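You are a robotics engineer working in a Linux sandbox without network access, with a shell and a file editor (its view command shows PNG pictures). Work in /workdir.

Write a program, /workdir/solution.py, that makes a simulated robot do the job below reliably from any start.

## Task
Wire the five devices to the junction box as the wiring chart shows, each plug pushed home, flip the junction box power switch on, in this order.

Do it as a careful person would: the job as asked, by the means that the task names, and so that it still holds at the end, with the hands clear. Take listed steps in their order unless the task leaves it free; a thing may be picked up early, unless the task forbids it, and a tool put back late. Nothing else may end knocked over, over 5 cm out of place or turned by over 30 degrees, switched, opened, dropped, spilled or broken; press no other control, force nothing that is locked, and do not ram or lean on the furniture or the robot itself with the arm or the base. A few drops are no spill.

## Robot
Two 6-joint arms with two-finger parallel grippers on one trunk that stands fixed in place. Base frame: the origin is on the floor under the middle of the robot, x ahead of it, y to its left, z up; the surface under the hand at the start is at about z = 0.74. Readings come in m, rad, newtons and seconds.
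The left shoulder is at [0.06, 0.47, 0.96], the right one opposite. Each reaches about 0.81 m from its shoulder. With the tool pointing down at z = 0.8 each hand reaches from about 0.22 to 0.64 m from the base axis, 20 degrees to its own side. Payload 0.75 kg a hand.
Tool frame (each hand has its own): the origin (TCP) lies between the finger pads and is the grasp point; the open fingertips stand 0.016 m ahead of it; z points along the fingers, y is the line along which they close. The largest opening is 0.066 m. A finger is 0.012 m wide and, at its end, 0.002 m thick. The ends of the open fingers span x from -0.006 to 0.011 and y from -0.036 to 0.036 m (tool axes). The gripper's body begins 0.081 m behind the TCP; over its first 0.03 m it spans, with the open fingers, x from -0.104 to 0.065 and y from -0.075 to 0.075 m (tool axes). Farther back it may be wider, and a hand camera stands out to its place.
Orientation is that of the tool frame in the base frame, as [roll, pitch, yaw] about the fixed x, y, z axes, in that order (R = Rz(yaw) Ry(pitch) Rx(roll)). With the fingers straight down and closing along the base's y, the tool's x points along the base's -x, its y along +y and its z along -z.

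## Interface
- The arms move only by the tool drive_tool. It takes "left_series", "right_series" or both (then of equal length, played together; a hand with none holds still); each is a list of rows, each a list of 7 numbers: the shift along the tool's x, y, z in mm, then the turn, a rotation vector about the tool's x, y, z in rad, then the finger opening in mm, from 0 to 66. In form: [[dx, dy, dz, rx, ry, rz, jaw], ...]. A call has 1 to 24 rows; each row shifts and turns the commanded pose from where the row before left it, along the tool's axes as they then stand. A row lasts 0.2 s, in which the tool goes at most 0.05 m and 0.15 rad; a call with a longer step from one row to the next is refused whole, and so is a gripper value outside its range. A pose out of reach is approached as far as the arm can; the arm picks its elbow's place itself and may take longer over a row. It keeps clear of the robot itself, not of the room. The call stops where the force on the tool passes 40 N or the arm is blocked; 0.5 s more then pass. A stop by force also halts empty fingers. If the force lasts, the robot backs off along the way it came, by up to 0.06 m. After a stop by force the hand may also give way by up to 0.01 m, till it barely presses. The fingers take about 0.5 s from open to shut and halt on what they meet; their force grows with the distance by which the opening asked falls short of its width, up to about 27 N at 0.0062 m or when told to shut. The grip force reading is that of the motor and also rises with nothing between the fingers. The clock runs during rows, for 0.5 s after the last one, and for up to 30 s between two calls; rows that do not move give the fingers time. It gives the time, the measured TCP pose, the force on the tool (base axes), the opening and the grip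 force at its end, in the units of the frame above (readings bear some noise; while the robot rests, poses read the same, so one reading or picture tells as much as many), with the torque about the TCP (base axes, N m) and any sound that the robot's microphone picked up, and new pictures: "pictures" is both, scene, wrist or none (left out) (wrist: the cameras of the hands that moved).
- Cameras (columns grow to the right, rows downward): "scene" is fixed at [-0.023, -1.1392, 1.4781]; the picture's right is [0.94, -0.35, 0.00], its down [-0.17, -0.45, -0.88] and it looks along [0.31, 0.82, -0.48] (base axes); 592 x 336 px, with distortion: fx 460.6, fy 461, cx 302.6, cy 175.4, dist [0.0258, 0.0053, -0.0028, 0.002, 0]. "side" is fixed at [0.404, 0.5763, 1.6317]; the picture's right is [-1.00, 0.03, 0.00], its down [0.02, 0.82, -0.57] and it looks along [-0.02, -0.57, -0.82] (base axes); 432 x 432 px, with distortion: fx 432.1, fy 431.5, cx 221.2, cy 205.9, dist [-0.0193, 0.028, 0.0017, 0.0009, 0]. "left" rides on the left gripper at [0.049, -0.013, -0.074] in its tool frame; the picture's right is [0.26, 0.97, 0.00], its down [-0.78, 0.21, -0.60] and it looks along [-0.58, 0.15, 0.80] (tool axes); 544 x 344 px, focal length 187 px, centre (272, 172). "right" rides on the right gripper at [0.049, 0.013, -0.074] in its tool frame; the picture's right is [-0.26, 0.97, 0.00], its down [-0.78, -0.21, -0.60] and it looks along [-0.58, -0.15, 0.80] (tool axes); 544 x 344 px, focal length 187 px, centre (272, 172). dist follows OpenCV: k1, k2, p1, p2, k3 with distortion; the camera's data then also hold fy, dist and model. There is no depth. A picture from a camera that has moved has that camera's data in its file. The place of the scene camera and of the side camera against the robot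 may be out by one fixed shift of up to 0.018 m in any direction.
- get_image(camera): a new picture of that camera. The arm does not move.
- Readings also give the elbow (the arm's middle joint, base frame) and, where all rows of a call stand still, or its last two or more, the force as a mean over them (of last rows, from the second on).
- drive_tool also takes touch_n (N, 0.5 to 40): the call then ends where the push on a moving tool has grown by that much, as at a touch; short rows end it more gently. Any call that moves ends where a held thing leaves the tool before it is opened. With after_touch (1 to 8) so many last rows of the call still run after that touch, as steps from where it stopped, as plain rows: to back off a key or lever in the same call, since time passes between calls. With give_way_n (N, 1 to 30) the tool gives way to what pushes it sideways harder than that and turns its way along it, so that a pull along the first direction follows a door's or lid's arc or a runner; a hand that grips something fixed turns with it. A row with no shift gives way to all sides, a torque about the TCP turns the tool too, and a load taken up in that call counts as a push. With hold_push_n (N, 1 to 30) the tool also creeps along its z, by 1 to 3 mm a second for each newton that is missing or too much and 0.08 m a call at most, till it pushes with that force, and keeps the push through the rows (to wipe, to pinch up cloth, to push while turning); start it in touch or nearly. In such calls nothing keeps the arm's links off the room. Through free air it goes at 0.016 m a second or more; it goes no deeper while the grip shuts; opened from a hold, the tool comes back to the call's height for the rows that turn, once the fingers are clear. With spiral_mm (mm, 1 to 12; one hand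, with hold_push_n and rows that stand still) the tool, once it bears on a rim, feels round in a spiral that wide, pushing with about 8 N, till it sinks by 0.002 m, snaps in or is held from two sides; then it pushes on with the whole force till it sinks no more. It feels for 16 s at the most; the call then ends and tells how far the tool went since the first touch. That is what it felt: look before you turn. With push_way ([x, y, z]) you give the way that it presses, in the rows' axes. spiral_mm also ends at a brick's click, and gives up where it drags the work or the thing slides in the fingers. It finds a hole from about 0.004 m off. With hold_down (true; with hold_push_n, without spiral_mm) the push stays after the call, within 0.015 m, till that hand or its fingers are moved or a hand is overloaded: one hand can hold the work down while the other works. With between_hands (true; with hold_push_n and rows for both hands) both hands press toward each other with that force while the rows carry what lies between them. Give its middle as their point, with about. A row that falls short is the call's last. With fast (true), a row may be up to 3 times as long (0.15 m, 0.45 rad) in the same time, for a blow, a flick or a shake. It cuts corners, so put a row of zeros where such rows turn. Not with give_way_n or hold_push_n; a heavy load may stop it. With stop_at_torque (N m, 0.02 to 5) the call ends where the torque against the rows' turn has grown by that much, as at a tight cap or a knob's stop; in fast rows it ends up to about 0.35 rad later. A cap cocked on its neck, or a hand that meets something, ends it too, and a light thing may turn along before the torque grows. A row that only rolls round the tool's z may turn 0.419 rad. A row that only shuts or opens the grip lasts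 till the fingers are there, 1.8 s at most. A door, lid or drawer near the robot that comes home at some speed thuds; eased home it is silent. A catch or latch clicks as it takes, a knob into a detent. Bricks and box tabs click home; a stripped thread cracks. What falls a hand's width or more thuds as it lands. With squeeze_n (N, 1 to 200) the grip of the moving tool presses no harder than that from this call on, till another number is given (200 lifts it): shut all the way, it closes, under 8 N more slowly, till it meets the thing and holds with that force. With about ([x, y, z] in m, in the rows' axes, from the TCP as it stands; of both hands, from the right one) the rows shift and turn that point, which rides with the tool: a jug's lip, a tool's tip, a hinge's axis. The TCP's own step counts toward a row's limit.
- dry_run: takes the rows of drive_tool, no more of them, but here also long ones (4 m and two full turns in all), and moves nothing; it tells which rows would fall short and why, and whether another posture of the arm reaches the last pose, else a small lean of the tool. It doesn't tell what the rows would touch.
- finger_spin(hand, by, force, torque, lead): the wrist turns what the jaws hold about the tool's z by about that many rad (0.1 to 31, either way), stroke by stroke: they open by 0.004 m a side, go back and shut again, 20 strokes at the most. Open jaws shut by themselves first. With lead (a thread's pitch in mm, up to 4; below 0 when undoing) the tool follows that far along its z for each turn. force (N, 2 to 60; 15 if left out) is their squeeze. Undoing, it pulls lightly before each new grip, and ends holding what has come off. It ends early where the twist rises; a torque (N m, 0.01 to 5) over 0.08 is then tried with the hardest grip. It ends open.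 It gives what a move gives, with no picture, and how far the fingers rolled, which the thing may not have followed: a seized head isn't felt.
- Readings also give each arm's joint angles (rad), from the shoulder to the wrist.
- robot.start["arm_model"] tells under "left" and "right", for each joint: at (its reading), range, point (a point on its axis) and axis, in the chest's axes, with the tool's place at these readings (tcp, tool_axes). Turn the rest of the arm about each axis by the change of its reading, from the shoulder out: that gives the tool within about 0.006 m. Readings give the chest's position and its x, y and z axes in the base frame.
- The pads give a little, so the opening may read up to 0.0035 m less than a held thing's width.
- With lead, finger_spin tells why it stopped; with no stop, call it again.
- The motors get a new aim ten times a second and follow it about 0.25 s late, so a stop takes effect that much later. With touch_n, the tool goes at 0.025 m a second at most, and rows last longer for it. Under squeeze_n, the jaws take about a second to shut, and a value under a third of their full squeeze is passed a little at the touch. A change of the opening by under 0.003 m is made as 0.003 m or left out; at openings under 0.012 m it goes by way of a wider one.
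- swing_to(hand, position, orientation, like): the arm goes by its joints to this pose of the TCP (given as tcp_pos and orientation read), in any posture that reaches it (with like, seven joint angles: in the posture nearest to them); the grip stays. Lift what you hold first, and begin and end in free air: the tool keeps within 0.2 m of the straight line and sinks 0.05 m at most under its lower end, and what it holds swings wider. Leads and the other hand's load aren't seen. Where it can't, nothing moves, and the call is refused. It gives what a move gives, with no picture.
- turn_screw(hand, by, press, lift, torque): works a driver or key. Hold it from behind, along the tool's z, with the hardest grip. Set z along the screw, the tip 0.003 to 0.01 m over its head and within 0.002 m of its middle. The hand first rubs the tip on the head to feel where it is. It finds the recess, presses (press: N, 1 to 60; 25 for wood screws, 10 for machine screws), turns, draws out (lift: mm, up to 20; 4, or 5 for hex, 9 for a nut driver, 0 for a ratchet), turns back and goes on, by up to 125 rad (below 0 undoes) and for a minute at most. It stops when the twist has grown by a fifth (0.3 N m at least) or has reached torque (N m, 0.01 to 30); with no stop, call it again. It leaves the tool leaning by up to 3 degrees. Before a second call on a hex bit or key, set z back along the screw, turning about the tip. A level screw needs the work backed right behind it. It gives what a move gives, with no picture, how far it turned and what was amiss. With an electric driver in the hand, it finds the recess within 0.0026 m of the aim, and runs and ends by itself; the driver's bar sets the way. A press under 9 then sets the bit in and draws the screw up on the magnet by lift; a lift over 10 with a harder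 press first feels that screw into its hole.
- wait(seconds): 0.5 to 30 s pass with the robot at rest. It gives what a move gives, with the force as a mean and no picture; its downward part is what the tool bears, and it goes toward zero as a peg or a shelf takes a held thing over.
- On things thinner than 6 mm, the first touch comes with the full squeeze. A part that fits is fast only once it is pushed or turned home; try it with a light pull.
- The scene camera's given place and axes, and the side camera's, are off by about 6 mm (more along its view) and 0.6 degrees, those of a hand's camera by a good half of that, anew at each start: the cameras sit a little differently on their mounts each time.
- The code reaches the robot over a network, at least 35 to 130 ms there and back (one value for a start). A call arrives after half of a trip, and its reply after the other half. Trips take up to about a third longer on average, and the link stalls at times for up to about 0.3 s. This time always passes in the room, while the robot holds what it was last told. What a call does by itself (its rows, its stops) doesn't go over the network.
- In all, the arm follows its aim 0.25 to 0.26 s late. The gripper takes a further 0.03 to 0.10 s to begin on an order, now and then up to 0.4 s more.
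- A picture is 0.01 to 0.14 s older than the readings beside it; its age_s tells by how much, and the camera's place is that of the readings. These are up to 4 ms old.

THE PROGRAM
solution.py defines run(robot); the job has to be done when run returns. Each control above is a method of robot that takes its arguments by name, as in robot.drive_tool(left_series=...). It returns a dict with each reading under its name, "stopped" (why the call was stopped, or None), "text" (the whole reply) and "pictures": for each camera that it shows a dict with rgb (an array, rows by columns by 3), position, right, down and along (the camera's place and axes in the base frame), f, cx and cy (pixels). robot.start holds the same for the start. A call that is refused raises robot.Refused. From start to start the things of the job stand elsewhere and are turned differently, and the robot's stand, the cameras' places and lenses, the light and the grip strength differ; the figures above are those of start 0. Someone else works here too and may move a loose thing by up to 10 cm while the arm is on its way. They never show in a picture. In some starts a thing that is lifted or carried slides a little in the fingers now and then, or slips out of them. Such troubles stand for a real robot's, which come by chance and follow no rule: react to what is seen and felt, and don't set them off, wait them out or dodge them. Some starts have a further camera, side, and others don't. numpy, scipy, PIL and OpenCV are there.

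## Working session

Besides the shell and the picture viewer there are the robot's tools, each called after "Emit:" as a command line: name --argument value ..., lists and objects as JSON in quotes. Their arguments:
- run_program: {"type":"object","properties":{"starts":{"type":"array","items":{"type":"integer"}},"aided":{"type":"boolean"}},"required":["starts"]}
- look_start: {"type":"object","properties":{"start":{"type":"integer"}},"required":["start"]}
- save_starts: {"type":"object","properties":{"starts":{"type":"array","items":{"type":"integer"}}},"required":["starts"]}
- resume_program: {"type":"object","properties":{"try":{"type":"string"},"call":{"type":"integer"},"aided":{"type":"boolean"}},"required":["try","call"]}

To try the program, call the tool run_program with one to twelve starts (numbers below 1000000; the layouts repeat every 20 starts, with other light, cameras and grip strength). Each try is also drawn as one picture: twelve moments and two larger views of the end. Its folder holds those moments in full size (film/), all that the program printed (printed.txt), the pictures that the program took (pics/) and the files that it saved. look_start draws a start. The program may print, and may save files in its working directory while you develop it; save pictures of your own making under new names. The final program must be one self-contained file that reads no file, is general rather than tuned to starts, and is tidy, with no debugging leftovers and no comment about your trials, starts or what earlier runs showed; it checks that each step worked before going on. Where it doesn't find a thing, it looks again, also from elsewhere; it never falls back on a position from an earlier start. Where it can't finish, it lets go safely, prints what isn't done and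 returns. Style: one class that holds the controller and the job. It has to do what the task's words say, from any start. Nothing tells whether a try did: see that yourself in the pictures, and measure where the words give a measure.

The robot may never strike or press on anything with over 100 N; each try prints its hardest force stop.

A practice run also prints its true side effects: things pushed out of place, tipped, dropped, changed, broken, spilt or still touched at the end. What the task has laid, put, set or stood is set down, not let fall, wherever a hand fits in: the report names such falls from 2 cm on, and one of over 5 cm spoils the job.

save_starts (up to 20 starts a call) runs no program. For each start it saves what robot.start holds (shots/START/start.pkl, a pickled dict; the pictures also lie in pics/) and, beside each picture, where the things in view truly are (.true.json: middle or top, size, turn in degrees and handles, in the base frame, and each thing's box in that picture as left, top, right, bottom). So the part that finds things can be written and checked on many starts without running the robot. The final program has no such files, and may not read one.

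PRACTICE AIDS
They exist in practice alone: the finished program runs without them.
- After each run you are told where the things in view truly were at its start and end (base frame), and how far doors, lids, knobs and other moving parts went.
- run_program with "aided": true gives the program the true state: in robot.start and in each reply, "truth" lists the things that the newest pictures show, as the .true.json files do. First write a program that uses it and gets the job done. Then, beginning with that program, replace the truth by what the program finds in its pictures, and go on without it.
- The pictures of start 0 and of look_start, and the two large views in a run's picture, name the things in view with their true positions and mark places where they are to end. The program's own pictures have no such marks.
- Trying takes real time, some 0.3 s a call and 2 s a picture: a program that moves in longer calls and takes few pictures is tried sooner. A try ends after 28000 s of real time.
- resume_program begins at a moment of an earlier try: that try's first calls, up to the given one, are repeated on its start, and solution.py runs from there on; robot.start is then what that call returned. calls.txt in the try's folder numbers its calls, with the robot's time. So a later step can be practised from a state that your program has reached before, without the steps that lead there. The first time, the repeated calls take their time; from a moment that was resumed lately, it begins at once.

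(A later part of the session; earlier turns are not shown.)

```bash
cd /workdir; wc -l src/*.py; cat src/g_job.py
```

```text
  124 src/a_geom.py
  213 src/b_panel.py
  173 src/c_plugs.py
   89 src/c_wires.py
   81 src/c_xplan.py
   54 src/c_zhand.py
  247 src/d_ctrl.py
   46 src/e_setup.py
  116 src/f_survey.py
  411 src/g_job.py
 1554 total

    # ------------------------------------------------------------ planning

    def advance(self):
        """Takes the next step: finishes a lead that is begun, else moves one out of the way or begins one."""
        for lead in self.leads:
            if lead.plugs[0].socket:
                return self.connect(lead.plugs[1], PARTNER[lead.plugs[0].socket])
        last = {i for i, lead in enumerate(self.leads) for plug in lead.plugs if np.linalg.norm(plug.pose[:2] - self.laid) < 35}
        above = {(k, i) if last == {k} else (i, k) for (i, upper), (k, lower) in itertools.permutations(enumerate(self.leads), 2)
                 if lies_on(self.views, upper, lower)}
        ports = {port for port in CHART if not {port, CHART[port]} & self.seated}
        number, goal = plan_work(self.leads, above, ports, [self.lanes_for(lead) for lead in self.leads])
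        right, left = self.leads[number].plugs
        if isinstance(goal, str):
            right_socket, left_socket = sorted((goal, CHART[goal]), key=lambda name: SOCKETS[name][0])
            ways = [(SOCKETS[left_socket][0] - right.pose[1], left, left_socket),
                    (left.pose[1] - SOCKETS[right_socket][0], right, right_socket)]
            return self.connect(*min(ways, key=lambda way: abs(way[0] - 130) + 1000 * (way[0] < 40))[1:])
        moves = [(plug, spot) for plug, spot in zip((right, left), goal.poses) if np.linalg.norm(plug.pose[:2] - spot[:2]) > 35]
        self.clearings += 1
        return self.shift(*moves[-1 if goal.middle > (right.pose[1] + left.pose[1]) / 2 else 0])

    def lanes_for(self, lead):
        """The lanes that this lead can be moved into, each with its cost."""
        def grasps(pose):
            return {(arm.hand, pitch) for arm in self.arms for pitch in (0, 20)
                    if self.reaches(arm, *(raised(tool_at(hold_for(lead.kind, pitch), pose), z) for z in (0, 100)), spare=True)}

        takes, lanes = [grasps(plug.pose) for plug in lead.plugs], []
        for there in (lane_placing(lead.kind, y) for y in LANES if self.clearings < 12 and self.setbacks < 3):
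            moves = [(np.linalg.norm(plug.pose[:2] - spot[:2]), take, grasps(spot))
                     for plug, spot, take in zip(lead.plugs, there.poses, takes)]
            moves = [move for move in moves if move[0] > 35]
            if moves and all(take & lay for _, take, lay in moves) and not there.arches & self.seated:
                lanes.append((sum(50 + max(0.2 * way, 0.6 * way - 60) + 60 * all(pitch == 0 for _, pitch in lay)
                                  for way, _, lay in moves), there))
        return lanes

    def arches(self):
        return [port for port, device in CHART.items() if {port, device} <= self.seated]

    def choose(self, options):
        """The first of these options, after repeated setbacks a later one; None if there is none."""
        return [None, *itertools.islice(options, 1 + self.setbacks // 2)][-1]

    def reaches(self, arm, *poses, spare=False):
        return all(self.joints_for(arm, *pose, arm.rest, spare) is not None for pose in poses)

    def can_take(self, arm, plug, hold, spare=True):
        place, axes = tool_at(hold, plug.pose)
        points = hand_points(2 * RADII[plug.kind][2] + 8) @ axes.T + place
        return (min(clearance(points + height * Z, self.seated) for height in range(0, 60, 8)) > 0.1 + 2.4 * spare
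                and self.reaches(arm, *(raised((place, axes), z) for z in (-2.5, TRAVEL_HEIGHT - place[2])), spare=spare))

    def roll_for(self, arm, hold, name):
        """The least roll with which the arm reaches this socket, or None."""
        y = SOCKETS[name][0]
        for roll in -arm.side * np.array([0, 7, 14, 21]):
            if self.reaches(arm, tool_at(hold, (HOME + 8, y, SOCKET_Z, 0, 0), roll), tool_at(hold, (-35, y, CARRY_HEIGHT + 5, 0, 0), roll)):
                return roll
        return None

    def direct_ways(self, plug, name):
        """The arms, holds and rolls with which one hand takes this plug and puts it in, the best first."""
        ways = []
        for arm, pitch, back in itertools.product(self.arms, (20, 27, 34, 42, 15), (0, 5)):
            hold = hold_for(plug.kind, pitch, back=back)
            roll = self.roll_for(arm, hold, name)
            if roll is not None and self.can_take(arm, plug, hold):
                across = -arm.side * (SOCKETS[name][0] + plug.pose[1] + 2 * self.origin[1])
                ways.append((abs(roll) + abs(pitch - 20) + 2 * back + across / 100, (arm, hold, roll)))
        return [way for _, way in sorted(ways, key=lambda way: way[0])]

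    def free_spot(self, arm, plug, hold, name):
        """Where this arm can lay the plug down so that it can be taken to its socket from there, or None."""
        spots = np.array(list(itertools.product(range(-200, -65, 15), range(-400, 401, 15), [RADII[plug.kind][1]],
                                                np.radians([0, -30, 30, -60, 60]), [0])))
        about = np.array(list(itertools.product(range(-30, 31, 6), range(-24, 25, 4), [0])))
        points = spots[:, None, :3] + about @ np.array([plug_axes(spot).T for spot in spots])
        clutter = 1 - colours_at(self.views, points)[..., 0].mean(1)
        cost = (600 * clutter + 0.3 * np.linalg.norm(spots[:, :2] - plug.pose[:2], axis=1)
                + 0.1 * np.abs(spots[:, 1] - SOCKETS[name][0]) + 25 * np.abs(spots[:, 3]))
        cost += 200 * np.any([under_arch(spots, port) for port in self.arches()], axis=0)
        if PARTNER[name] in self.seated:
            tails = spots[:, :2] - 50 * direction(spots[:, 3])[:, :2]
            cost[np.linalg.norm(tails - (HOME - 50, SOCKETS[PARTNER[name]][0]), axis=1) > 0.75 * CABLE_LENGTH] = np.inf
        for spot in spots[np.argsort(cost)[:np.isfinite(cost).sum()]]:
            there = Thing(kind=plug.kind, pose=spot)
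            if self.can_take(arm, there, hold) and all(
                    self.direct_ways(Thing(kind=plug.kind, pose=spot + shift), name)
                    for shift in ((0, 15, 0, 0.3, 0), (0, -15, 0, -0.3, 0))):
                return spot
        return None

    # ------------------------------------------------------------ handling plugs

    def take(self, arm, plug, hold):
        """Picks the plug up; gives the hold as it came out, or None if the plug wasn't there or wasn't gripped."""
        self.take_over(arm)
        arm.jaw = 0.0
        if not self.travel(arm, *raised(tool_at(hold, plug.pose), 95)):
            return None
        views = [self.look_at_bench(arm)]
        found = [p for p in find_plugs(views, 0.6) if p.kind == plug.kind and np.linalg.norm(p.pose[:2] - plug.pose[:2]) < 12]
        plug = fit_plug(views + self.views, plug.kind, found[0].pose if found else plug.pose, (2, 2, 2, 0.06, 0.05))
        if plug_fit(views[0], plug.kind, plug.pose[None])[0] < 0.58 or not self.can_take(arm, plug, hold, False):
            return None
        above = raised(tool_at(hold, plug.pose), 26)
        if not self.move(arm, raised(above, 34), above, step=15):
            return None
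        self.grip(arm, 2 * RADII[plug.kind][2] + (4 if crowded(views, plug) else (8, 5, 12)[self.setbacks % 3]))
        arm.trim = np.clip(above[0] - self.pose(arm)[0], -3, 3) * (0.7, 0.7, 0)
        views.append(self.look_at_bench(arm))
        plug = fit_plug(views, plug.kind, plug.pose, (1.5, 1.5, 1, 0.04, 0.03))
        grasp = tool_at(hold, plug.pose)
        if plug_fit(views[1], plug.kind, plug.pose[None])[0] < 0.5 or not self.move(arm, raised(grasp, 18), raised(grasp, -2.5), step=6):
            return None
        self.grip(arm, 0)
        offset = plug_axes(plug.pose).T @ (self.pose(arm)[0] - plug.pose[:3])
        if self.holds(arm, plug.kind) and offset[2] < hold[0][2] + 7:
            self.draw_out(arm, plug)
            return np.array([offset[0], 0, max(offset[2], hold[0][2] - 0.8)]), hold[1]
        self.let_go(arm, plug.kind)
        return None

    def draw_out(self, arm, plug):
        """Draws a gripped plug back, low over the bench, from under an arch or a seated plug that it would catch on."""
        def caught(back):
            pose = plug.pose - (back, 0, 0, 0, 0)
            return any(under_arch(pose, port) for port in self.arches())

        back = next((back for back in (0, 15, 30, 45) if not caught(back)), 0)
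        if any(abs(SOCKETS[name][0] - plug.pose[1]) < 45 for name in self.seated):
            back = max(back, plug.pose[0] + 72)
        if back > 0:
            low = raised(self.pose(arm), 5)
            self.move(arm, low, ahead(raised(low, 3), -back), step=10)

    @staticmethod
    def holds(arm, kind):
        return -2.3 < arm.gap - 2 * RADII[kind][2] < 0.8

    def ease(self, arm):
        """Takes the force off the tool where it stands."""
        self.play(arm, self.rows_for_joints(arm, arm.q, arm.q, stride=12))

    def let_go(self, arm, kind, room=7):
        """Eases off, opens the fingers by so much and draws them up."""
        self.ease(arm)
        self.grip(arm, max(arm.gap, 2 * RADII[kind][2]) + room)
        place, axes = self.pose(arm)
        self.move(arm, (place + 50 * Z - 8 * axes[:, 2], axes), step=15)

    def carry(self, arm, hold, goal, roll=0.0):
        """Lifts the held plug over the cables and brings it above the goal, keeping away from the panel."""
        arm.trim = np.zeros(3)
        place, axes = self.pose(arm)
        lifted = np.r_[place[:2], CARRY_HEIGHT + hold[0][2]]
        over, final = tool_at(hold, (*goal[:2], CARRY_HEIGHT, *goal[3:]), roll)
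        way, across = [(lifted, axes)], abs(over[1] - lifted[1])
        if across > 25:
            corner = -85 if across > 130 else min(over[0], -85)  # a long haul stays forward, or the lead slides off the bench
            way += [(np.r_[min(lifted[0], -70), lifted[1:]], axes), (np.r_[corner, over[1:]], final)]
        if arm.astray:
            self.move(arm, way[0], step=18)
            self.regain_aim(arm)
        return self.move(arm, *way, (over, final), step=18)

    def lay_down(self, arm, plug, hold, spot):
        """Lays the held plug on this spot, or failing that back where it lay; True if it got to the spot."""
        there = next((goal for goal in (spot, plug.pose) if goal is not None and arm.gap > 3 and self.carry(arm, hold, goal)), None)
        if there is not None:
            self.move(arm, raised(tool_at(hold, there), 12), step=12)
            self.move(arm, tool_at(hold, there), step=5)
            self.laid = there[:2]
        done = spot is not None and there is spot and arm.gap > 3
        self.let_go(arm, plug.kind, 28 if done else 7)  # the cable may twist the plug round between the fingers
        return done

    def line_up(self, arm, mouth):
        """Brings the tool to 4 mm short of this pose; the stroke is repeated, trimmed by its miss, till it ends in line."""
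        back, near = ahead(mouth, -15), ahead(mouth, -4)
        for _ in range(4):
            if not self.move(arm, back, step=8):
                return False
            self.regain_aim(arm)
            if not self.move(arm, near, step=4, start=back):
                return False
            miss = near[0] - self.pose(arm)[0]
            if np.linalg.norm(miss[1:]) < 0.9:
                break
            arm.trim = np.clip(arm.trim + 0.85 * miss, -10, 10)
        return np.linalg.norm(miss[1:]) < 4

    def shove(self, arm, line, force):
        """A short push toward the panel (N) that draws the tool onto the line of this pose; True once the plug is home."""
        here = self.pose(arm)[0]
        stray = np.clip(line[0] - here, -4, 4) * (0, 1, 1)
        joints = self.path(arm, [(here + stray + 2.5 * X, line[1])], 50.0, (here, line[1]))
        if joints:
            out, back = (self.rows_for_joints(arm, joints[-1], joints[0], push, 147) for push in (force * X + 2 * stray, None))
            self.play(arm, out + [[0.0] * 6 + [arm.jaw]] + back, fast=True)
        return "snap" in self.heard

    def enter(self, arm, mouth):
        """Feels the lined-up tip into the socket; gives the x at which it first touched, or None if it met the rim."""
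        lag = mouth[0][0] - 4 - self.pose(arm)[0][0]
        for before, depth in zip((-4, 0, 2, 4, 6, 8), (0, 2, 4, 6, 8, 10)):
            self.move(arm, ahead(mouth, depth), step=2.5, start=ahead(mouth, before))
            touch = self.pose(arm)[0][0]
            if mouth[0][0] + depth - touch > lag + 1.2:
                break
        snapped = any(self.shove(arm, (self.pose(arm)[0] if force < 13 else mouth[0], mouth[1]), force) for force in (4, 8, 13))
        here = self.pose(arm)[0]
        return touch if snapped or (here[0] > touch + 1.8 and np.linalg.norm((here - mouth[0])[1:]) < 5) else None

    def rock(self, arm, line, rise):
        """Tilts the hand, which is on this line, about the tip of the entered plug (degrees); gives its new line."""
        place, turn, tip = self.pose(arm)[0], rotation(-np.radians(rise) * Y), np.array([3, 0, SOCKET_Z])
        tilted = tip + turn @ (np.r_[place[0], line[0][1:]] - tip), turn @ line[1]
        self.move(arm, tilted, step=10, start=(place, line[1]), push=3 * X)
        return tilted

    def work_home(self, arm, line, forces, limit, way):
        """Shoves the entered plug ever harder, then tilted this way and the other, since it only goes in when it is level."""
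        tilt = 0
        for force, rise in [(force, 0) for force in forces] + [(forces[-1], way * rise) for rise in (4, -4, 8, -8)]:
            if "snap" in self.heard or self.pose(arm)[0][0] > limit:
                break
            if rise != tilt:
                line, tilt = self.rock(arm, line, rise - tilt), rise
            self.shove(arm, line, force)
        if "snap" in self.heard:
            return self.shove(arm, line, 16)
        if tilt:
            self.rock(arm, line, -tilt)
        return False

    def push_from_behind(self, arm, name, axes):
        """Takes the plug that sticks in this socket by its boot, where it can't slip, and shoves it home."""
        y, kind, _ = SOCKETS[name]
        behind = np.array([TOUCH - 13, y, SOCKET_Z - 3]) - axes @ FINGER_FRONT, axes
        for droop in (0, 6):
            self.grip(arm, 2 * RADII[kind][2] + 4)
            self.move(arm, ahead(raised(behind, -droop), -3), step=5)
            self.move(arm, raised(behind, -droop), step=3, start=ahead(raised(behind, -droop), -3))
            self.grip(arm, 0)
            if 4 < arm.gap < 11:
                limit = self.pose(arm)[0][0] + 12
                return any(self.work_home(arm, behind, forces, limit, -1) for forces in ((22, 27, 32), (38,)))
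        return False

    def push_in(self, arm, plug, hold, name, roll):
        """Finds the socket with the held plug's tip and pushes the plug home; a plug that won't enter is laid down again."""
        place, axes = tool_at(hold, (TOUCH, SOCKETS[name][0] + 0.5 * arm.side, SOCKET_Z + 0.2, 0, 0), roll)
        self.heard = ""
        for aside, up in ((0, 0), (0, 2.5), (0, -2.5), (2.5, 0), (-2.5, 0), (0, 5), (0, -5)):
            mouth = place + (0, aside, up), axes
            if not (self.holds(arm, plug.kind) and self.line_up(arm, mouth)):
                break
            touch = self.enter(arm, mouth)
            if touch is not None:
                home = self.work_home(arm, mouth, (18, 22, 26), touch + 9, np.sign(up - 0.1)) or self.push_from_behind(arm, name, axes)
                self.seated.add(name)
                self.doubt |= not home
                self.let_go(arm, plug.kind)
                return home
        self.seated.discard(name)
        self.move(arm, ahead(self.pose(arm), -18), step=6)
        self.lay_down(arm, plug, hold, self.free_spot(arm, plug, hold, name))
        return False

    def connect(self, plug, name):
        """One try at bringing this plug into this socket, or to where that can be done."""
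        way = self.choose(self.direct_ways(plug, name))
        if way is None or self.setbacks % 5 == 4:
            return self.shift(plug, name=name)
        arm, hold, roll = way
        hold = self.take(arm, plug, hold)
        if hold is None:
            return False
        if self.carry(arm, hold, (TOUCH - 15, SOCKETS[name][0], SOCKET_Z, 0, 0), roll):
            return self.push_in(arm, plug, hold, name, roll)
        self.lay_down(arm, plug, hold, self.free_spot(arm, plug, hold, name))
        return False

    def shift(self, plug, spot=None, name=None):
        """Lays the plug on this spot, or else where a hand that reaches this socket can take it."""
        def ways():
            arms = sorted(self.arms, key=lambda arm: -arm.side * (plug.pose[1] + self.origin[1]))
            for spare, yaw, pitch, arm in itertools.product((True, False), (0, 180), (20, 30, 10, 0, 42, -12), arms):
                hold = hold_for(plug.kind, pitch, yaw)
                if self.can_take(arm, plug, hold, spare):
                    goal = self.free_spot(arm, plug, hold, name) if name else spot
                    if goal is not None and self.can_take(arm, Thing(kind=plug.kind, pose=goal), hold, spare):
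                        yield arm, hold, goal

        way = self.choose(ways())
        if way is None:
            self.drag(plug)
            return False
        arm, hold, goal = way
        hold = self.take(arm, plug, hold)
        return hold is not None and self.lay_down(arm, plug, hold, goal)

    def drag(self, plug):
        """Pulls a plug that no hand can take out into the open by its cable."""
        lead = next(lead for lead in self.leads if any(p is plug for p in lead.plugs))
        if lead.path is None:
            cable = plug.pose[:3] - np.outer(range(24, 60, 6), direction(plug.pose[3]))
        else:
            cable = lead.path if lead.plugs[0] is plug else lead.path[::-1]
        for k, yaw, pitch, arm in itertools.product(range(1, len(cable[:20]) - 1), (0, 180), (20, 35, 5), self.arms):
            x, y, _ = cable[k - 1] - cable[k + 1]
            piece = Thing(kind=plug.kind, pose=np.array([*cable[k, :2], RADII[plug.kind][1], np.arctan2(y, x), 0]))
            hold = hold_for(plug.kind, pitch, yaw)
            grasp = tool_at(hold, piece.pose)
            if self.can_take(arm, piece, hold) and self.reaches(arm, ahead(grasp, -45)):
                self.take_over(arm)
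                arm.jaw = 0.0
                self.travel(arm, *raised(grasp, 95))
                self.move(arm, raised(grasp, 26), step=15)
                self.grip(arm, 16)
                self.move(arm, raised(grasp, 18), raised(grasp, -2.5), step=6)
                self.grip(arm, 0)
                self.move(arm, raised(grasp, 5), ahead(raised(grasp, 5), -45), step=8)
                self.let_go(arm, plug.kind)
                return

    def reseat(self, name, gap):
        """Takes a plug that stands out of its socket by this gap and puts it in anew."""
        plug = seated_plug(name)
        plug.pose[0] -= gap
        hold = hold_for(plug.kind, 20)
        ways = [(self.roll_for(arm, hold, name), arm) for arm in self.arms]
        for roll, arm in sorted((way for way in ways if way[0] is not None), key=lambda way: abs(way[0]))[:1]:
            grasp = tool_at(hold, plug.pose, roll)
            self.take_over(arm)
            arm.jaw = 2 * RADII[plug.kind][2] + 6
            self.travel(arm, *raised(grasp, 40))
            self.move(arm, raised(grasp, 15), grasp, step=6)
            self.grip(arm, 0)
            self.push_in(arm, Thing(kind=plug.kind, pose=lane_placing(plug.kind, plug.pose[1]).poses[0]), hold, name, roll)

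    def wire(self):
        """Plugs the leads in; True when all plugs are seen to be home."""
        for _ in range(70):
            proud = self.check_seats() if self.doubt or len(self.seated) == len(SOCKETS) else {}
            if proud:
                self.setbacks += 1
                self.reseat(*proud.popitem())
                self.doubt = True
            elif len(self.seated) == len(SOCKETS):
                return True
            else:
                self.setbacks = 0 if self.find_leads() and self.advance() else self.setbacks + 1
            if self.setbacks > 10:
                break
        self.seated -= set(self.check_seats())
        return False

    # ------------------------------------------------------------ the power switch

    def press_switch(self):
        """Presses the near end of the rocker with shut fingers, ever harder till it clicks; True if the lamp is lit."""
        ways = [(arm, attitude(-arm.side * yaw, pitch)) for yaw, pitch in ((0, 20), (25, 25), (45, 30)) for arm in self.arms]
        ways = [(arm, (ROCKER_END - axes @ FINGERTIP, axes)) for arm, axes in ways]
        arm, touch = next(way for way in ways if self.reaches(way[0], raised(way[1], -6), raised(way[1], 45)))
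        self.take_over(arm)
        arm.jaw = 0.0
        self.travel(arm, *raised(touch, 45))
        self.move(arm, raised(touch, 20), step=10)
        self.move(arm, raised(touch, 8), step=5)
        arm.trim = np.clip(touch[0] + 8 * Z - self.pose(arm)[0], -3, 3)
        self.heard = ""
        for force in (0, 4, 8, 13, 19, 26, 33):
            if not self.move(arm, raised(touch, -2), step=4, start=raised(touch, 2), push=-force * Z) or "click" in self.heard:
                break
        self.ease(arm)
        self.move(arm, raised(touch, 45), step=15)
        arm.jaw = 66.0
        for aside in (0, 30, 60, -30):
            self.travel(arm, *self.reachable(arm, POWER_LAMP + (-50, aside * arm.side, 65), 0, 15))
            view = self.look(arm)
            if sample(self.hidden(view, 16), project(view, POWER_LAMP[None]), 1.0)[0] < 0.5:
                break
        return lamp_is_lit(view)

    # ------------------------------------------------------------ the job

    def work(self):
        """Does the job; gives what is left undone, or None."""
        if not self.find_panel():
            return "the junction box was not found, so nothing is wired and the power is off"
        if not self.wire():
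            return f"no plug is home in {', '.join(sorted(set(SOCKETS) - self.seated))}, so the power is left off"
        if not any(self.press_switch() for _ in range(3)):
            return "all is wired, but the power lamp did not come on"
        return None

    def run(self):
        try:
            undone = self.work()
        except self.robot.Refused as refusal:
            undone = f"the robot refused a move ({refusal}); plugs are home in: {', '.join(sorted(self.seated))}"
            for arm in self.arms:
                if arm.jaw == 0 and arm.gap > 3:
                    self.let_go(arm, "black")
        self.take_over(None)
        print(f"Not done: {undone}." if undone else "All five devices are wired and the power is on.")
```

```bash
cd /workdir; cat src/d_ctrl.py; cat dev/e15.py; cat dev/mk.sh
```

```text
# ---------------------------------------------------------------- the robot

# How far a joint's aim must lead it (rad): against its sag, and through its friction, which grows with its load.
SAG_PER_LOAD = np.array([0.0, 0.018, 0.019, 0.085, 0.080, 0.0])
PLAY = np.array([0.0039, 0.0004, 0.0080, 0.0021, 0.0014, 0.0053])
PLAY_PER_LOAD = np.array([0.0, 0.0112, 0.0, 0.0, 0.0, 0.0])
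STIFFNESS = np.array([82.0, 250.0, 250.0, 52.0, 130.0, 20.0])  # N m a rad
OFFSET_SPREAD = np.radians([2.0, 1.0, 1.0, 3.0, 3.0, 3.0])
LONGEST_REACH = 592.0
BODY_FRONT = 242.0  # the robot keeps the middle of a hand ahead of this x of the base frame
TRAVEL_HEIGHT = 135.0
CARRY_HEIGHT = 70.0
BENCH_CELLS = np.array([(x, y, 7.0) for x in range(-280, 121, 10) for y in range(-520, 521, 10)
                        if x < -15 or not -335 < y < 275])


class Wiring:
    """Wires the devices to the junction box and switches it on. Lengths are in mm, in the panel's frame."""

    def __init__(self, robot):
        self.robot = robot
        self.marks = landmarks()
        self.sightings, self.posts, self.views, self.leads = [], [], [], []
        self.seated, self.doubt, self.heard = set(), False, ""
        self.setbacks = self.clearings = 0
        self.laid = np.full(2, np.inf)
        self.origin, self.heading = np.array([0.0, 0.0, 740.0]), 0.0
        self.arms = [self.build_arm(hand) for hand in HANDS]
        self.take_readings(robot.start)
        for arm in self.arms:
            arm.aim, arm.rest = forward(arm, arm.q)[:2], arm.q.copy()

    def build_arm(self, hand):
        start = self.robot.start
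        model = start["arm_model"][hand]
        chest = 1000 * np.array(start["chest position"])
        picture = start["pictures"][hand]
        tool = Rotation.from_euler("xyz", start[hand + "_orientation"]).as_matrix()
        return Thing(
            hand=hand, side=1 if hand == "left" else -1, jaw=66.0, astray=False,
            at=np.array(model["at"])[JOINTS], limits=np.array(model["range"])[JOINTS],
            points=1000 * np.array(model["point"])[JOINTS] + chest, axes=unit(np.array(model["axis"])[JOINTS]),
            tcp=1000 * np.array(model["tcp"]) + chest,
            tool=Rotation.from_matrix(np.array(model["tool_axes"]).T).as_matrix(),
            offsets=np.zeros(6), trim=np.zeros(3), lens_shift=np.zeros(6), q=None,
            mount=(1000 * tool.T @ (picture["position"] - np.array(start[hand + "_tcp_pos"])),
                   tool.T @ Rotation.from_matrix(np.c_[picture["right"], picture["down"], picture["along"]]).as_matrix()))

    # ------------------------------------------------------------ readings and frames

    def take_readings(self, reply):
        self.reply = reply
        sounds = reply["text"].partition("heard:")[2].split("\n")[0]
        self.heard += sounds
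        self.doubt |= "pop" in sounds
        for arm in self.arms:
            q = np.array(reply[arm.hand + "_joint angles"])[JOINTS]
            place = 1000 * np.array(reply[arm.hand + "_tcp_pos"])
            finer = inverse(arm, place, Rotation.from_euler("xyz", reply[arm.hand + "_orientation"]).as_matrix(), q)
            arm.q = finer if finer is not None and np.abs(finer - q).max() < 0.004 else q
            arm.gap = 1000 * reply[arm.hand + "_finger_gap"]
            arm.force = np.array(reply[arm.hand + "_wrist_force"])

    def to_panel(self, place, axes):
        back = rotation(-self.heading * Z)
        return back @ (place - self.origin), back @ axes

    def to_base(self, place, axes):
        turn = rotation(self.heading * Z)
        return turn @ place + self.origin, turn @ axes

    def pose(self, arm, q=None):
        return self.to_panel(*forward(arm, (arm.q if q is None else q) + arm.offsets)[:2])

    def joints_for(self, arm, place, axes, near=None, spare=False):
        """The joint readings at which the tool truly has this pose; None if it is out of reach, or with spare nearly so."""
        place, axes = self.to_base(np.asarray(place, float), axes)
        wrist = place - np.linalg.norm(arm.tcp - arm.points[4]) * axes[:, 2]
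        if np.linalg.norm(wrist - arm.points[1]) > LONGEST_REACH - 4 * spare:
            return None
        q = inverse(arm, place, axes, (arm.q if near is None else near) + arm.offsets)
        if q is None:
            return None
        q -= arm.offsets
        place, axes = forward(arm, q)[:2]
        steady = q[4] > 0.28 and abs(q[3]) < 1.0 if spare else q[4] > 0.15  # a nearly straight wrist swings about
        clear = place[0] - 90 * axes[0, 2] > BODY_FRONT + 8 * spare
        return q if steady and clear and np.all((q > arm.limits[:, 0] + 0.05) & (q < arm.limits[:, 1] - 0.05)) else None

    def look(self, arm):
        picture = self.robot.get_image(camera=arm.hand)["pictures"][arm.hand]
        view = Thing(arm=arm, q=arm.q.copy(), gap=arm.gap, rgb=picture["rgb"], tone=tone(picture["rgb"]), f=picture["f"],
                     centre=np.array([picture["cx"], picture["cy"]]) - 0.5, picture=picture)
        return self.place_view(view)

    def place_view(self, view):
        place, axes = self.pose(view.arm, view.q)
        mount = self.in_hand(view)
        view.place, view.axes = place + axes @ mount.place, axes @ mount.axes
        return view

    @staticmethod
    def in_hand(view):
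        """The view with the camera's pose in the tool frame."""
        place, axes = view.arm.mount
        shift = view.arm.lens_shift
        return Thing(**{**vars(view), "place": place + shift[:3], "axes": rotation(shift[3:]) @ axes})

    def hidden(self, view, margin=4):
        return finger_mask(self.in_hand(view), view.gap, margin)

    # ------------------------------------------------------------ calibration

    def calibrate_mount(self, views):
        """Finds how the camera sits on the hand from the outline of the open fingers."""
        view = self.in_hand(views[0])
        view.tone = np.median([v.tone for v in views], axis=0)
        share = fit_mount(view, view.gap)
        if share > 0.6:
            view.arm.mount, view.arm.lens_shift = (view.place, view.axes), np.zeros(6)
        return share > 0.6

    def sight_marks(self, view, reach, least=0.7):
        hidden = self.hidden(view)
        found = [(mark.middle, match_decal(view, mark, reach, hidden)) for mark in self.marks]
        found = [(point, match[1]) for point, match in found if match and match[0] > least]
        return np.array([f[0] for f in found]).reshape(-1, 3), np.array([f[1] for f in found]).reshape(-1, 2)

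    def calibrate(self, tolerance=1.0):
        """Fits the joints' zero offsets, the cameras' mounts and the panel's place to the landmarks seen."""
        lens = [0.7, 0.7, 0.7, 0.005, 0.005, 0.005]
        prior = 1 / np.r_[OFFSET_SPREAD, lens, OFFSET_SPREAD, lens, 500, 500, 4, 0.02] ** 2
        for scale in (8, 4, 2, 1, 1):
            state = np.concatenate([np.r_[a.offsets, a.lens_shift] for a in self.arms] + [self.origin, [self.heading]])
            normal, pull = np.diag(prior), -prior * (state - np.r_[np.zeros(24), state[24:26], 740, 0])
            for view, points, pixels in self.sightings:
                self.place_view(view)
                _, tool, joint_points, joint_axes = forward(view.arm, view.q + view.arm.offsets)
                joint_points, joint_axes = (np.array(v) for v in zip(*map(self.to_panel, joint_points, joint_axes)))
                tool, back = rotation(-self.heading * Z) @ tool, rotation(-self.heading * Z)
                motion = np.zeros((len(points), 28, 3))
                k = 12 * self.arms.index(view.arm)
                motion[:, k:k + 6] = -np.cross(joint_axes, points[:, None] - joint_points)
                motion[:, k + 6:k + 9] = -tool.T
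                motion[:, k + 9:k + 12] = -np.cross(tool.T, (points - view.place)[:, None])
                motion[:, 24:27] = back.T
                motion[:, 27] = np.cross(Z, points)
                j = np.einsum("nij,nkj->nik", pixel_gradient(view, points), motion).reshape(-1, 28)
                error = pixels - project(view, points)
                weight = np.repeat(1 / (1 + (error ** 2).sum(1) / (scale * tolerance) ** 2), 2)
                normal += j.T @ (j * weight[:, None])
                pull += j.T @ (weight * error.ravel())
            state += np.linalg.solve(normal, pull)
            for arm, values in zip(self.arms, state[:24].reshape(2, 12)):
                arm.offsets, arm.lens_shift = values[:6], values[6:]
            self.origin, self.heading = state[24:27], state[27]
        for view, _, _ in self.sightings:
            self.place_view(view)

    def acquire(self, view):
        """Finds the panel in a view whose pose may be out by some degrees; gives the landmarks seen and the origin."""
        raw = Thing(**vars(view))
        raw.place, raw.axes = self.to_base(view.place, view.axes)
        score, guess, origin = find_box_top(raw, self.hidden(view))
        guess.place = guess.place - origin
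        for reach in (6, 4, 3):
            points, pixels = self.sight_marks(guess, reach, 0.65)
            if score < 0.5 or len(points) < 5:
                return None
            resect(guess, points, pixels, reach / 3)
        good = np.linalg.norm(project(guess, points) - pixels, axis=1) < 1.5
        return (points[good], pixels[good], origin) if good.sum() >= 6 else None

    # ------------------------------------------------------------ motion

    def rows_to(self, arm, place, axes, stride):
        """Rows that take the arm's aim straight to this pose (base frame)."""
        start, now = arm.aim
        turn = rotation_vector(now.T @ axes)
        count = max(1, int(np.ceil(max(np.linalg.norm(place - start), 332 * np.linalg.norm(turn)) / stride)))
        rows = []
        for _ in range(count):
            rows.append([float(v) for v in (*(now.T @ (place - start) / count), *(turn / count), arm.jaw)])
            now = now @ rotation(turn / count)
        arm.aim = place, axes
        return rows

    def rows_for_joints(self, arm, q, before, push=None, stride=49):
        """Rows to the aim that brings the joints from before to q and has the tool exert push (N) there."""
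        place, tool, points, axes = forward(arm, q)
        load = np.zeros(6)
        for point, mass, count in ((points[2], 0.5, 2), (points[4], 1.0, 3), (points[4] + 100 * tool[:, 2], 1.0, 6)):
            load[:count] += mass * (np.cross(point - points[:count], -Z) * axes[:count]).sum(1) / 1000
        lead = np.clip((q - before) / 0.0008, -1, 1) * (PLAY + PLAY_PER_LOAD * np.abs(load)) - SAG_PER_LOAD * load
        if push is not None:
            lead += jacobian(place, points, axes)[:3].T @ push / 1000 / STIFFNESS
        place, tool = forward(arm, q + lead)[:2]
        return self.rows_to(arm, place + arm.trim, tool, stride)

    def play(self, arm, rows, **options):
        """Runs the rows; False if the robot stopped them, which leaves the arm's aim uncertain."""
        for k in range(0, len(rows), 24):
            self.take_readings(self.robot.drive_tool(**{arm.hand + "_series": rows[k:k + 24]}, **options))
            if self.reply["stopped"]:
                arm.aim, arm.astray = forward(arm, arm.q)[:2], True
                return False
        return True

    def path(self, arm, poses, step, start=None):
        """Joint readings along straight lines through these poses, or None if one is out of reach."""
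        joints = [arm.q if start is None else self.joints_for(arm, *start)]
        start, now = start or self.pose(arm)
        for place, axes in poses:
            place, turn = np.asarray(place, float), rotation_vector(axes @ now.T)
            count = max(1, int(np.ceil(max(np.linalg.norm(place - start) / step, np.linalg.norm(turn) / (step / 300)))))
            for share in np.arange(1, count + 1) / count:
                if joints[-1] is not None:
                    joints.append(self.joints_for(arm, start + share * (place - start), rotation(share * turn) @ now, joints[-1]))
            start, now = place, axes
        return None if joints[-1] is None else joints

    def move(self, arm, *poses, step=35.0, start=None, push=None):
        """Goes through these poses. Given the start it was last sent to, no joint turns back to mend a small miss."""
        joints = self.path(arm, poses, step, start)
        return joints is not None and self.play(
            arm, [row for before, q in zip(joints, joints[1:]) for row in self.rows_for_joints(arm, q, before, push)])

    def swing(self, arm, place, axes):
        """Goes to this pose (base frame) by the joints, after which the arm's aim is known exactly."""
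        try:
            self.take_readings(self.robot.swing_to(
                hand=arm.hand, position=(place / 1000).tolist(), orientation=Rotation.from_matrix(axes).as_euler("xyz").tolist(),
                like=self.reply[arm.hand + "_joint angles"]))
        except self.robot.Refused:
            return
        arm.astray = bool(self.reply["stopped"])
        arm.aim = forward(arm, arm.q)[:2] if arm.astray else (place, axes)

    def regain_aim(self, arm):
        """To be called in free air."""
        if arm.astray:
            self.swing(arm, *arm.aim)

    def grip(self, arm, opening):
        arm.jaw = float(opening)
        self.play(arm, [[0.0] * 6 + [arm.jaw]] * 2)
def run(robot):
    w = Dev(robot); t0 = time.time()
    try: w.run()
    except Exception: w.log(traceback.format_exc()); print('EXCEPTION')
    w.log('END', sorted(set(SOCKETS) - w.seated), 'real %.0f' % (time.time() - t0), [ip(q) for q in w.truth() if abs(q[0] + 14) > 1.5 or q[2] < 40])
    w.dump()
#!/bin/bash
cd /workdir; cat src/*.py dev/hooks.py dev/$1.py > solution.py; python3 -m py_compile solution.py
```

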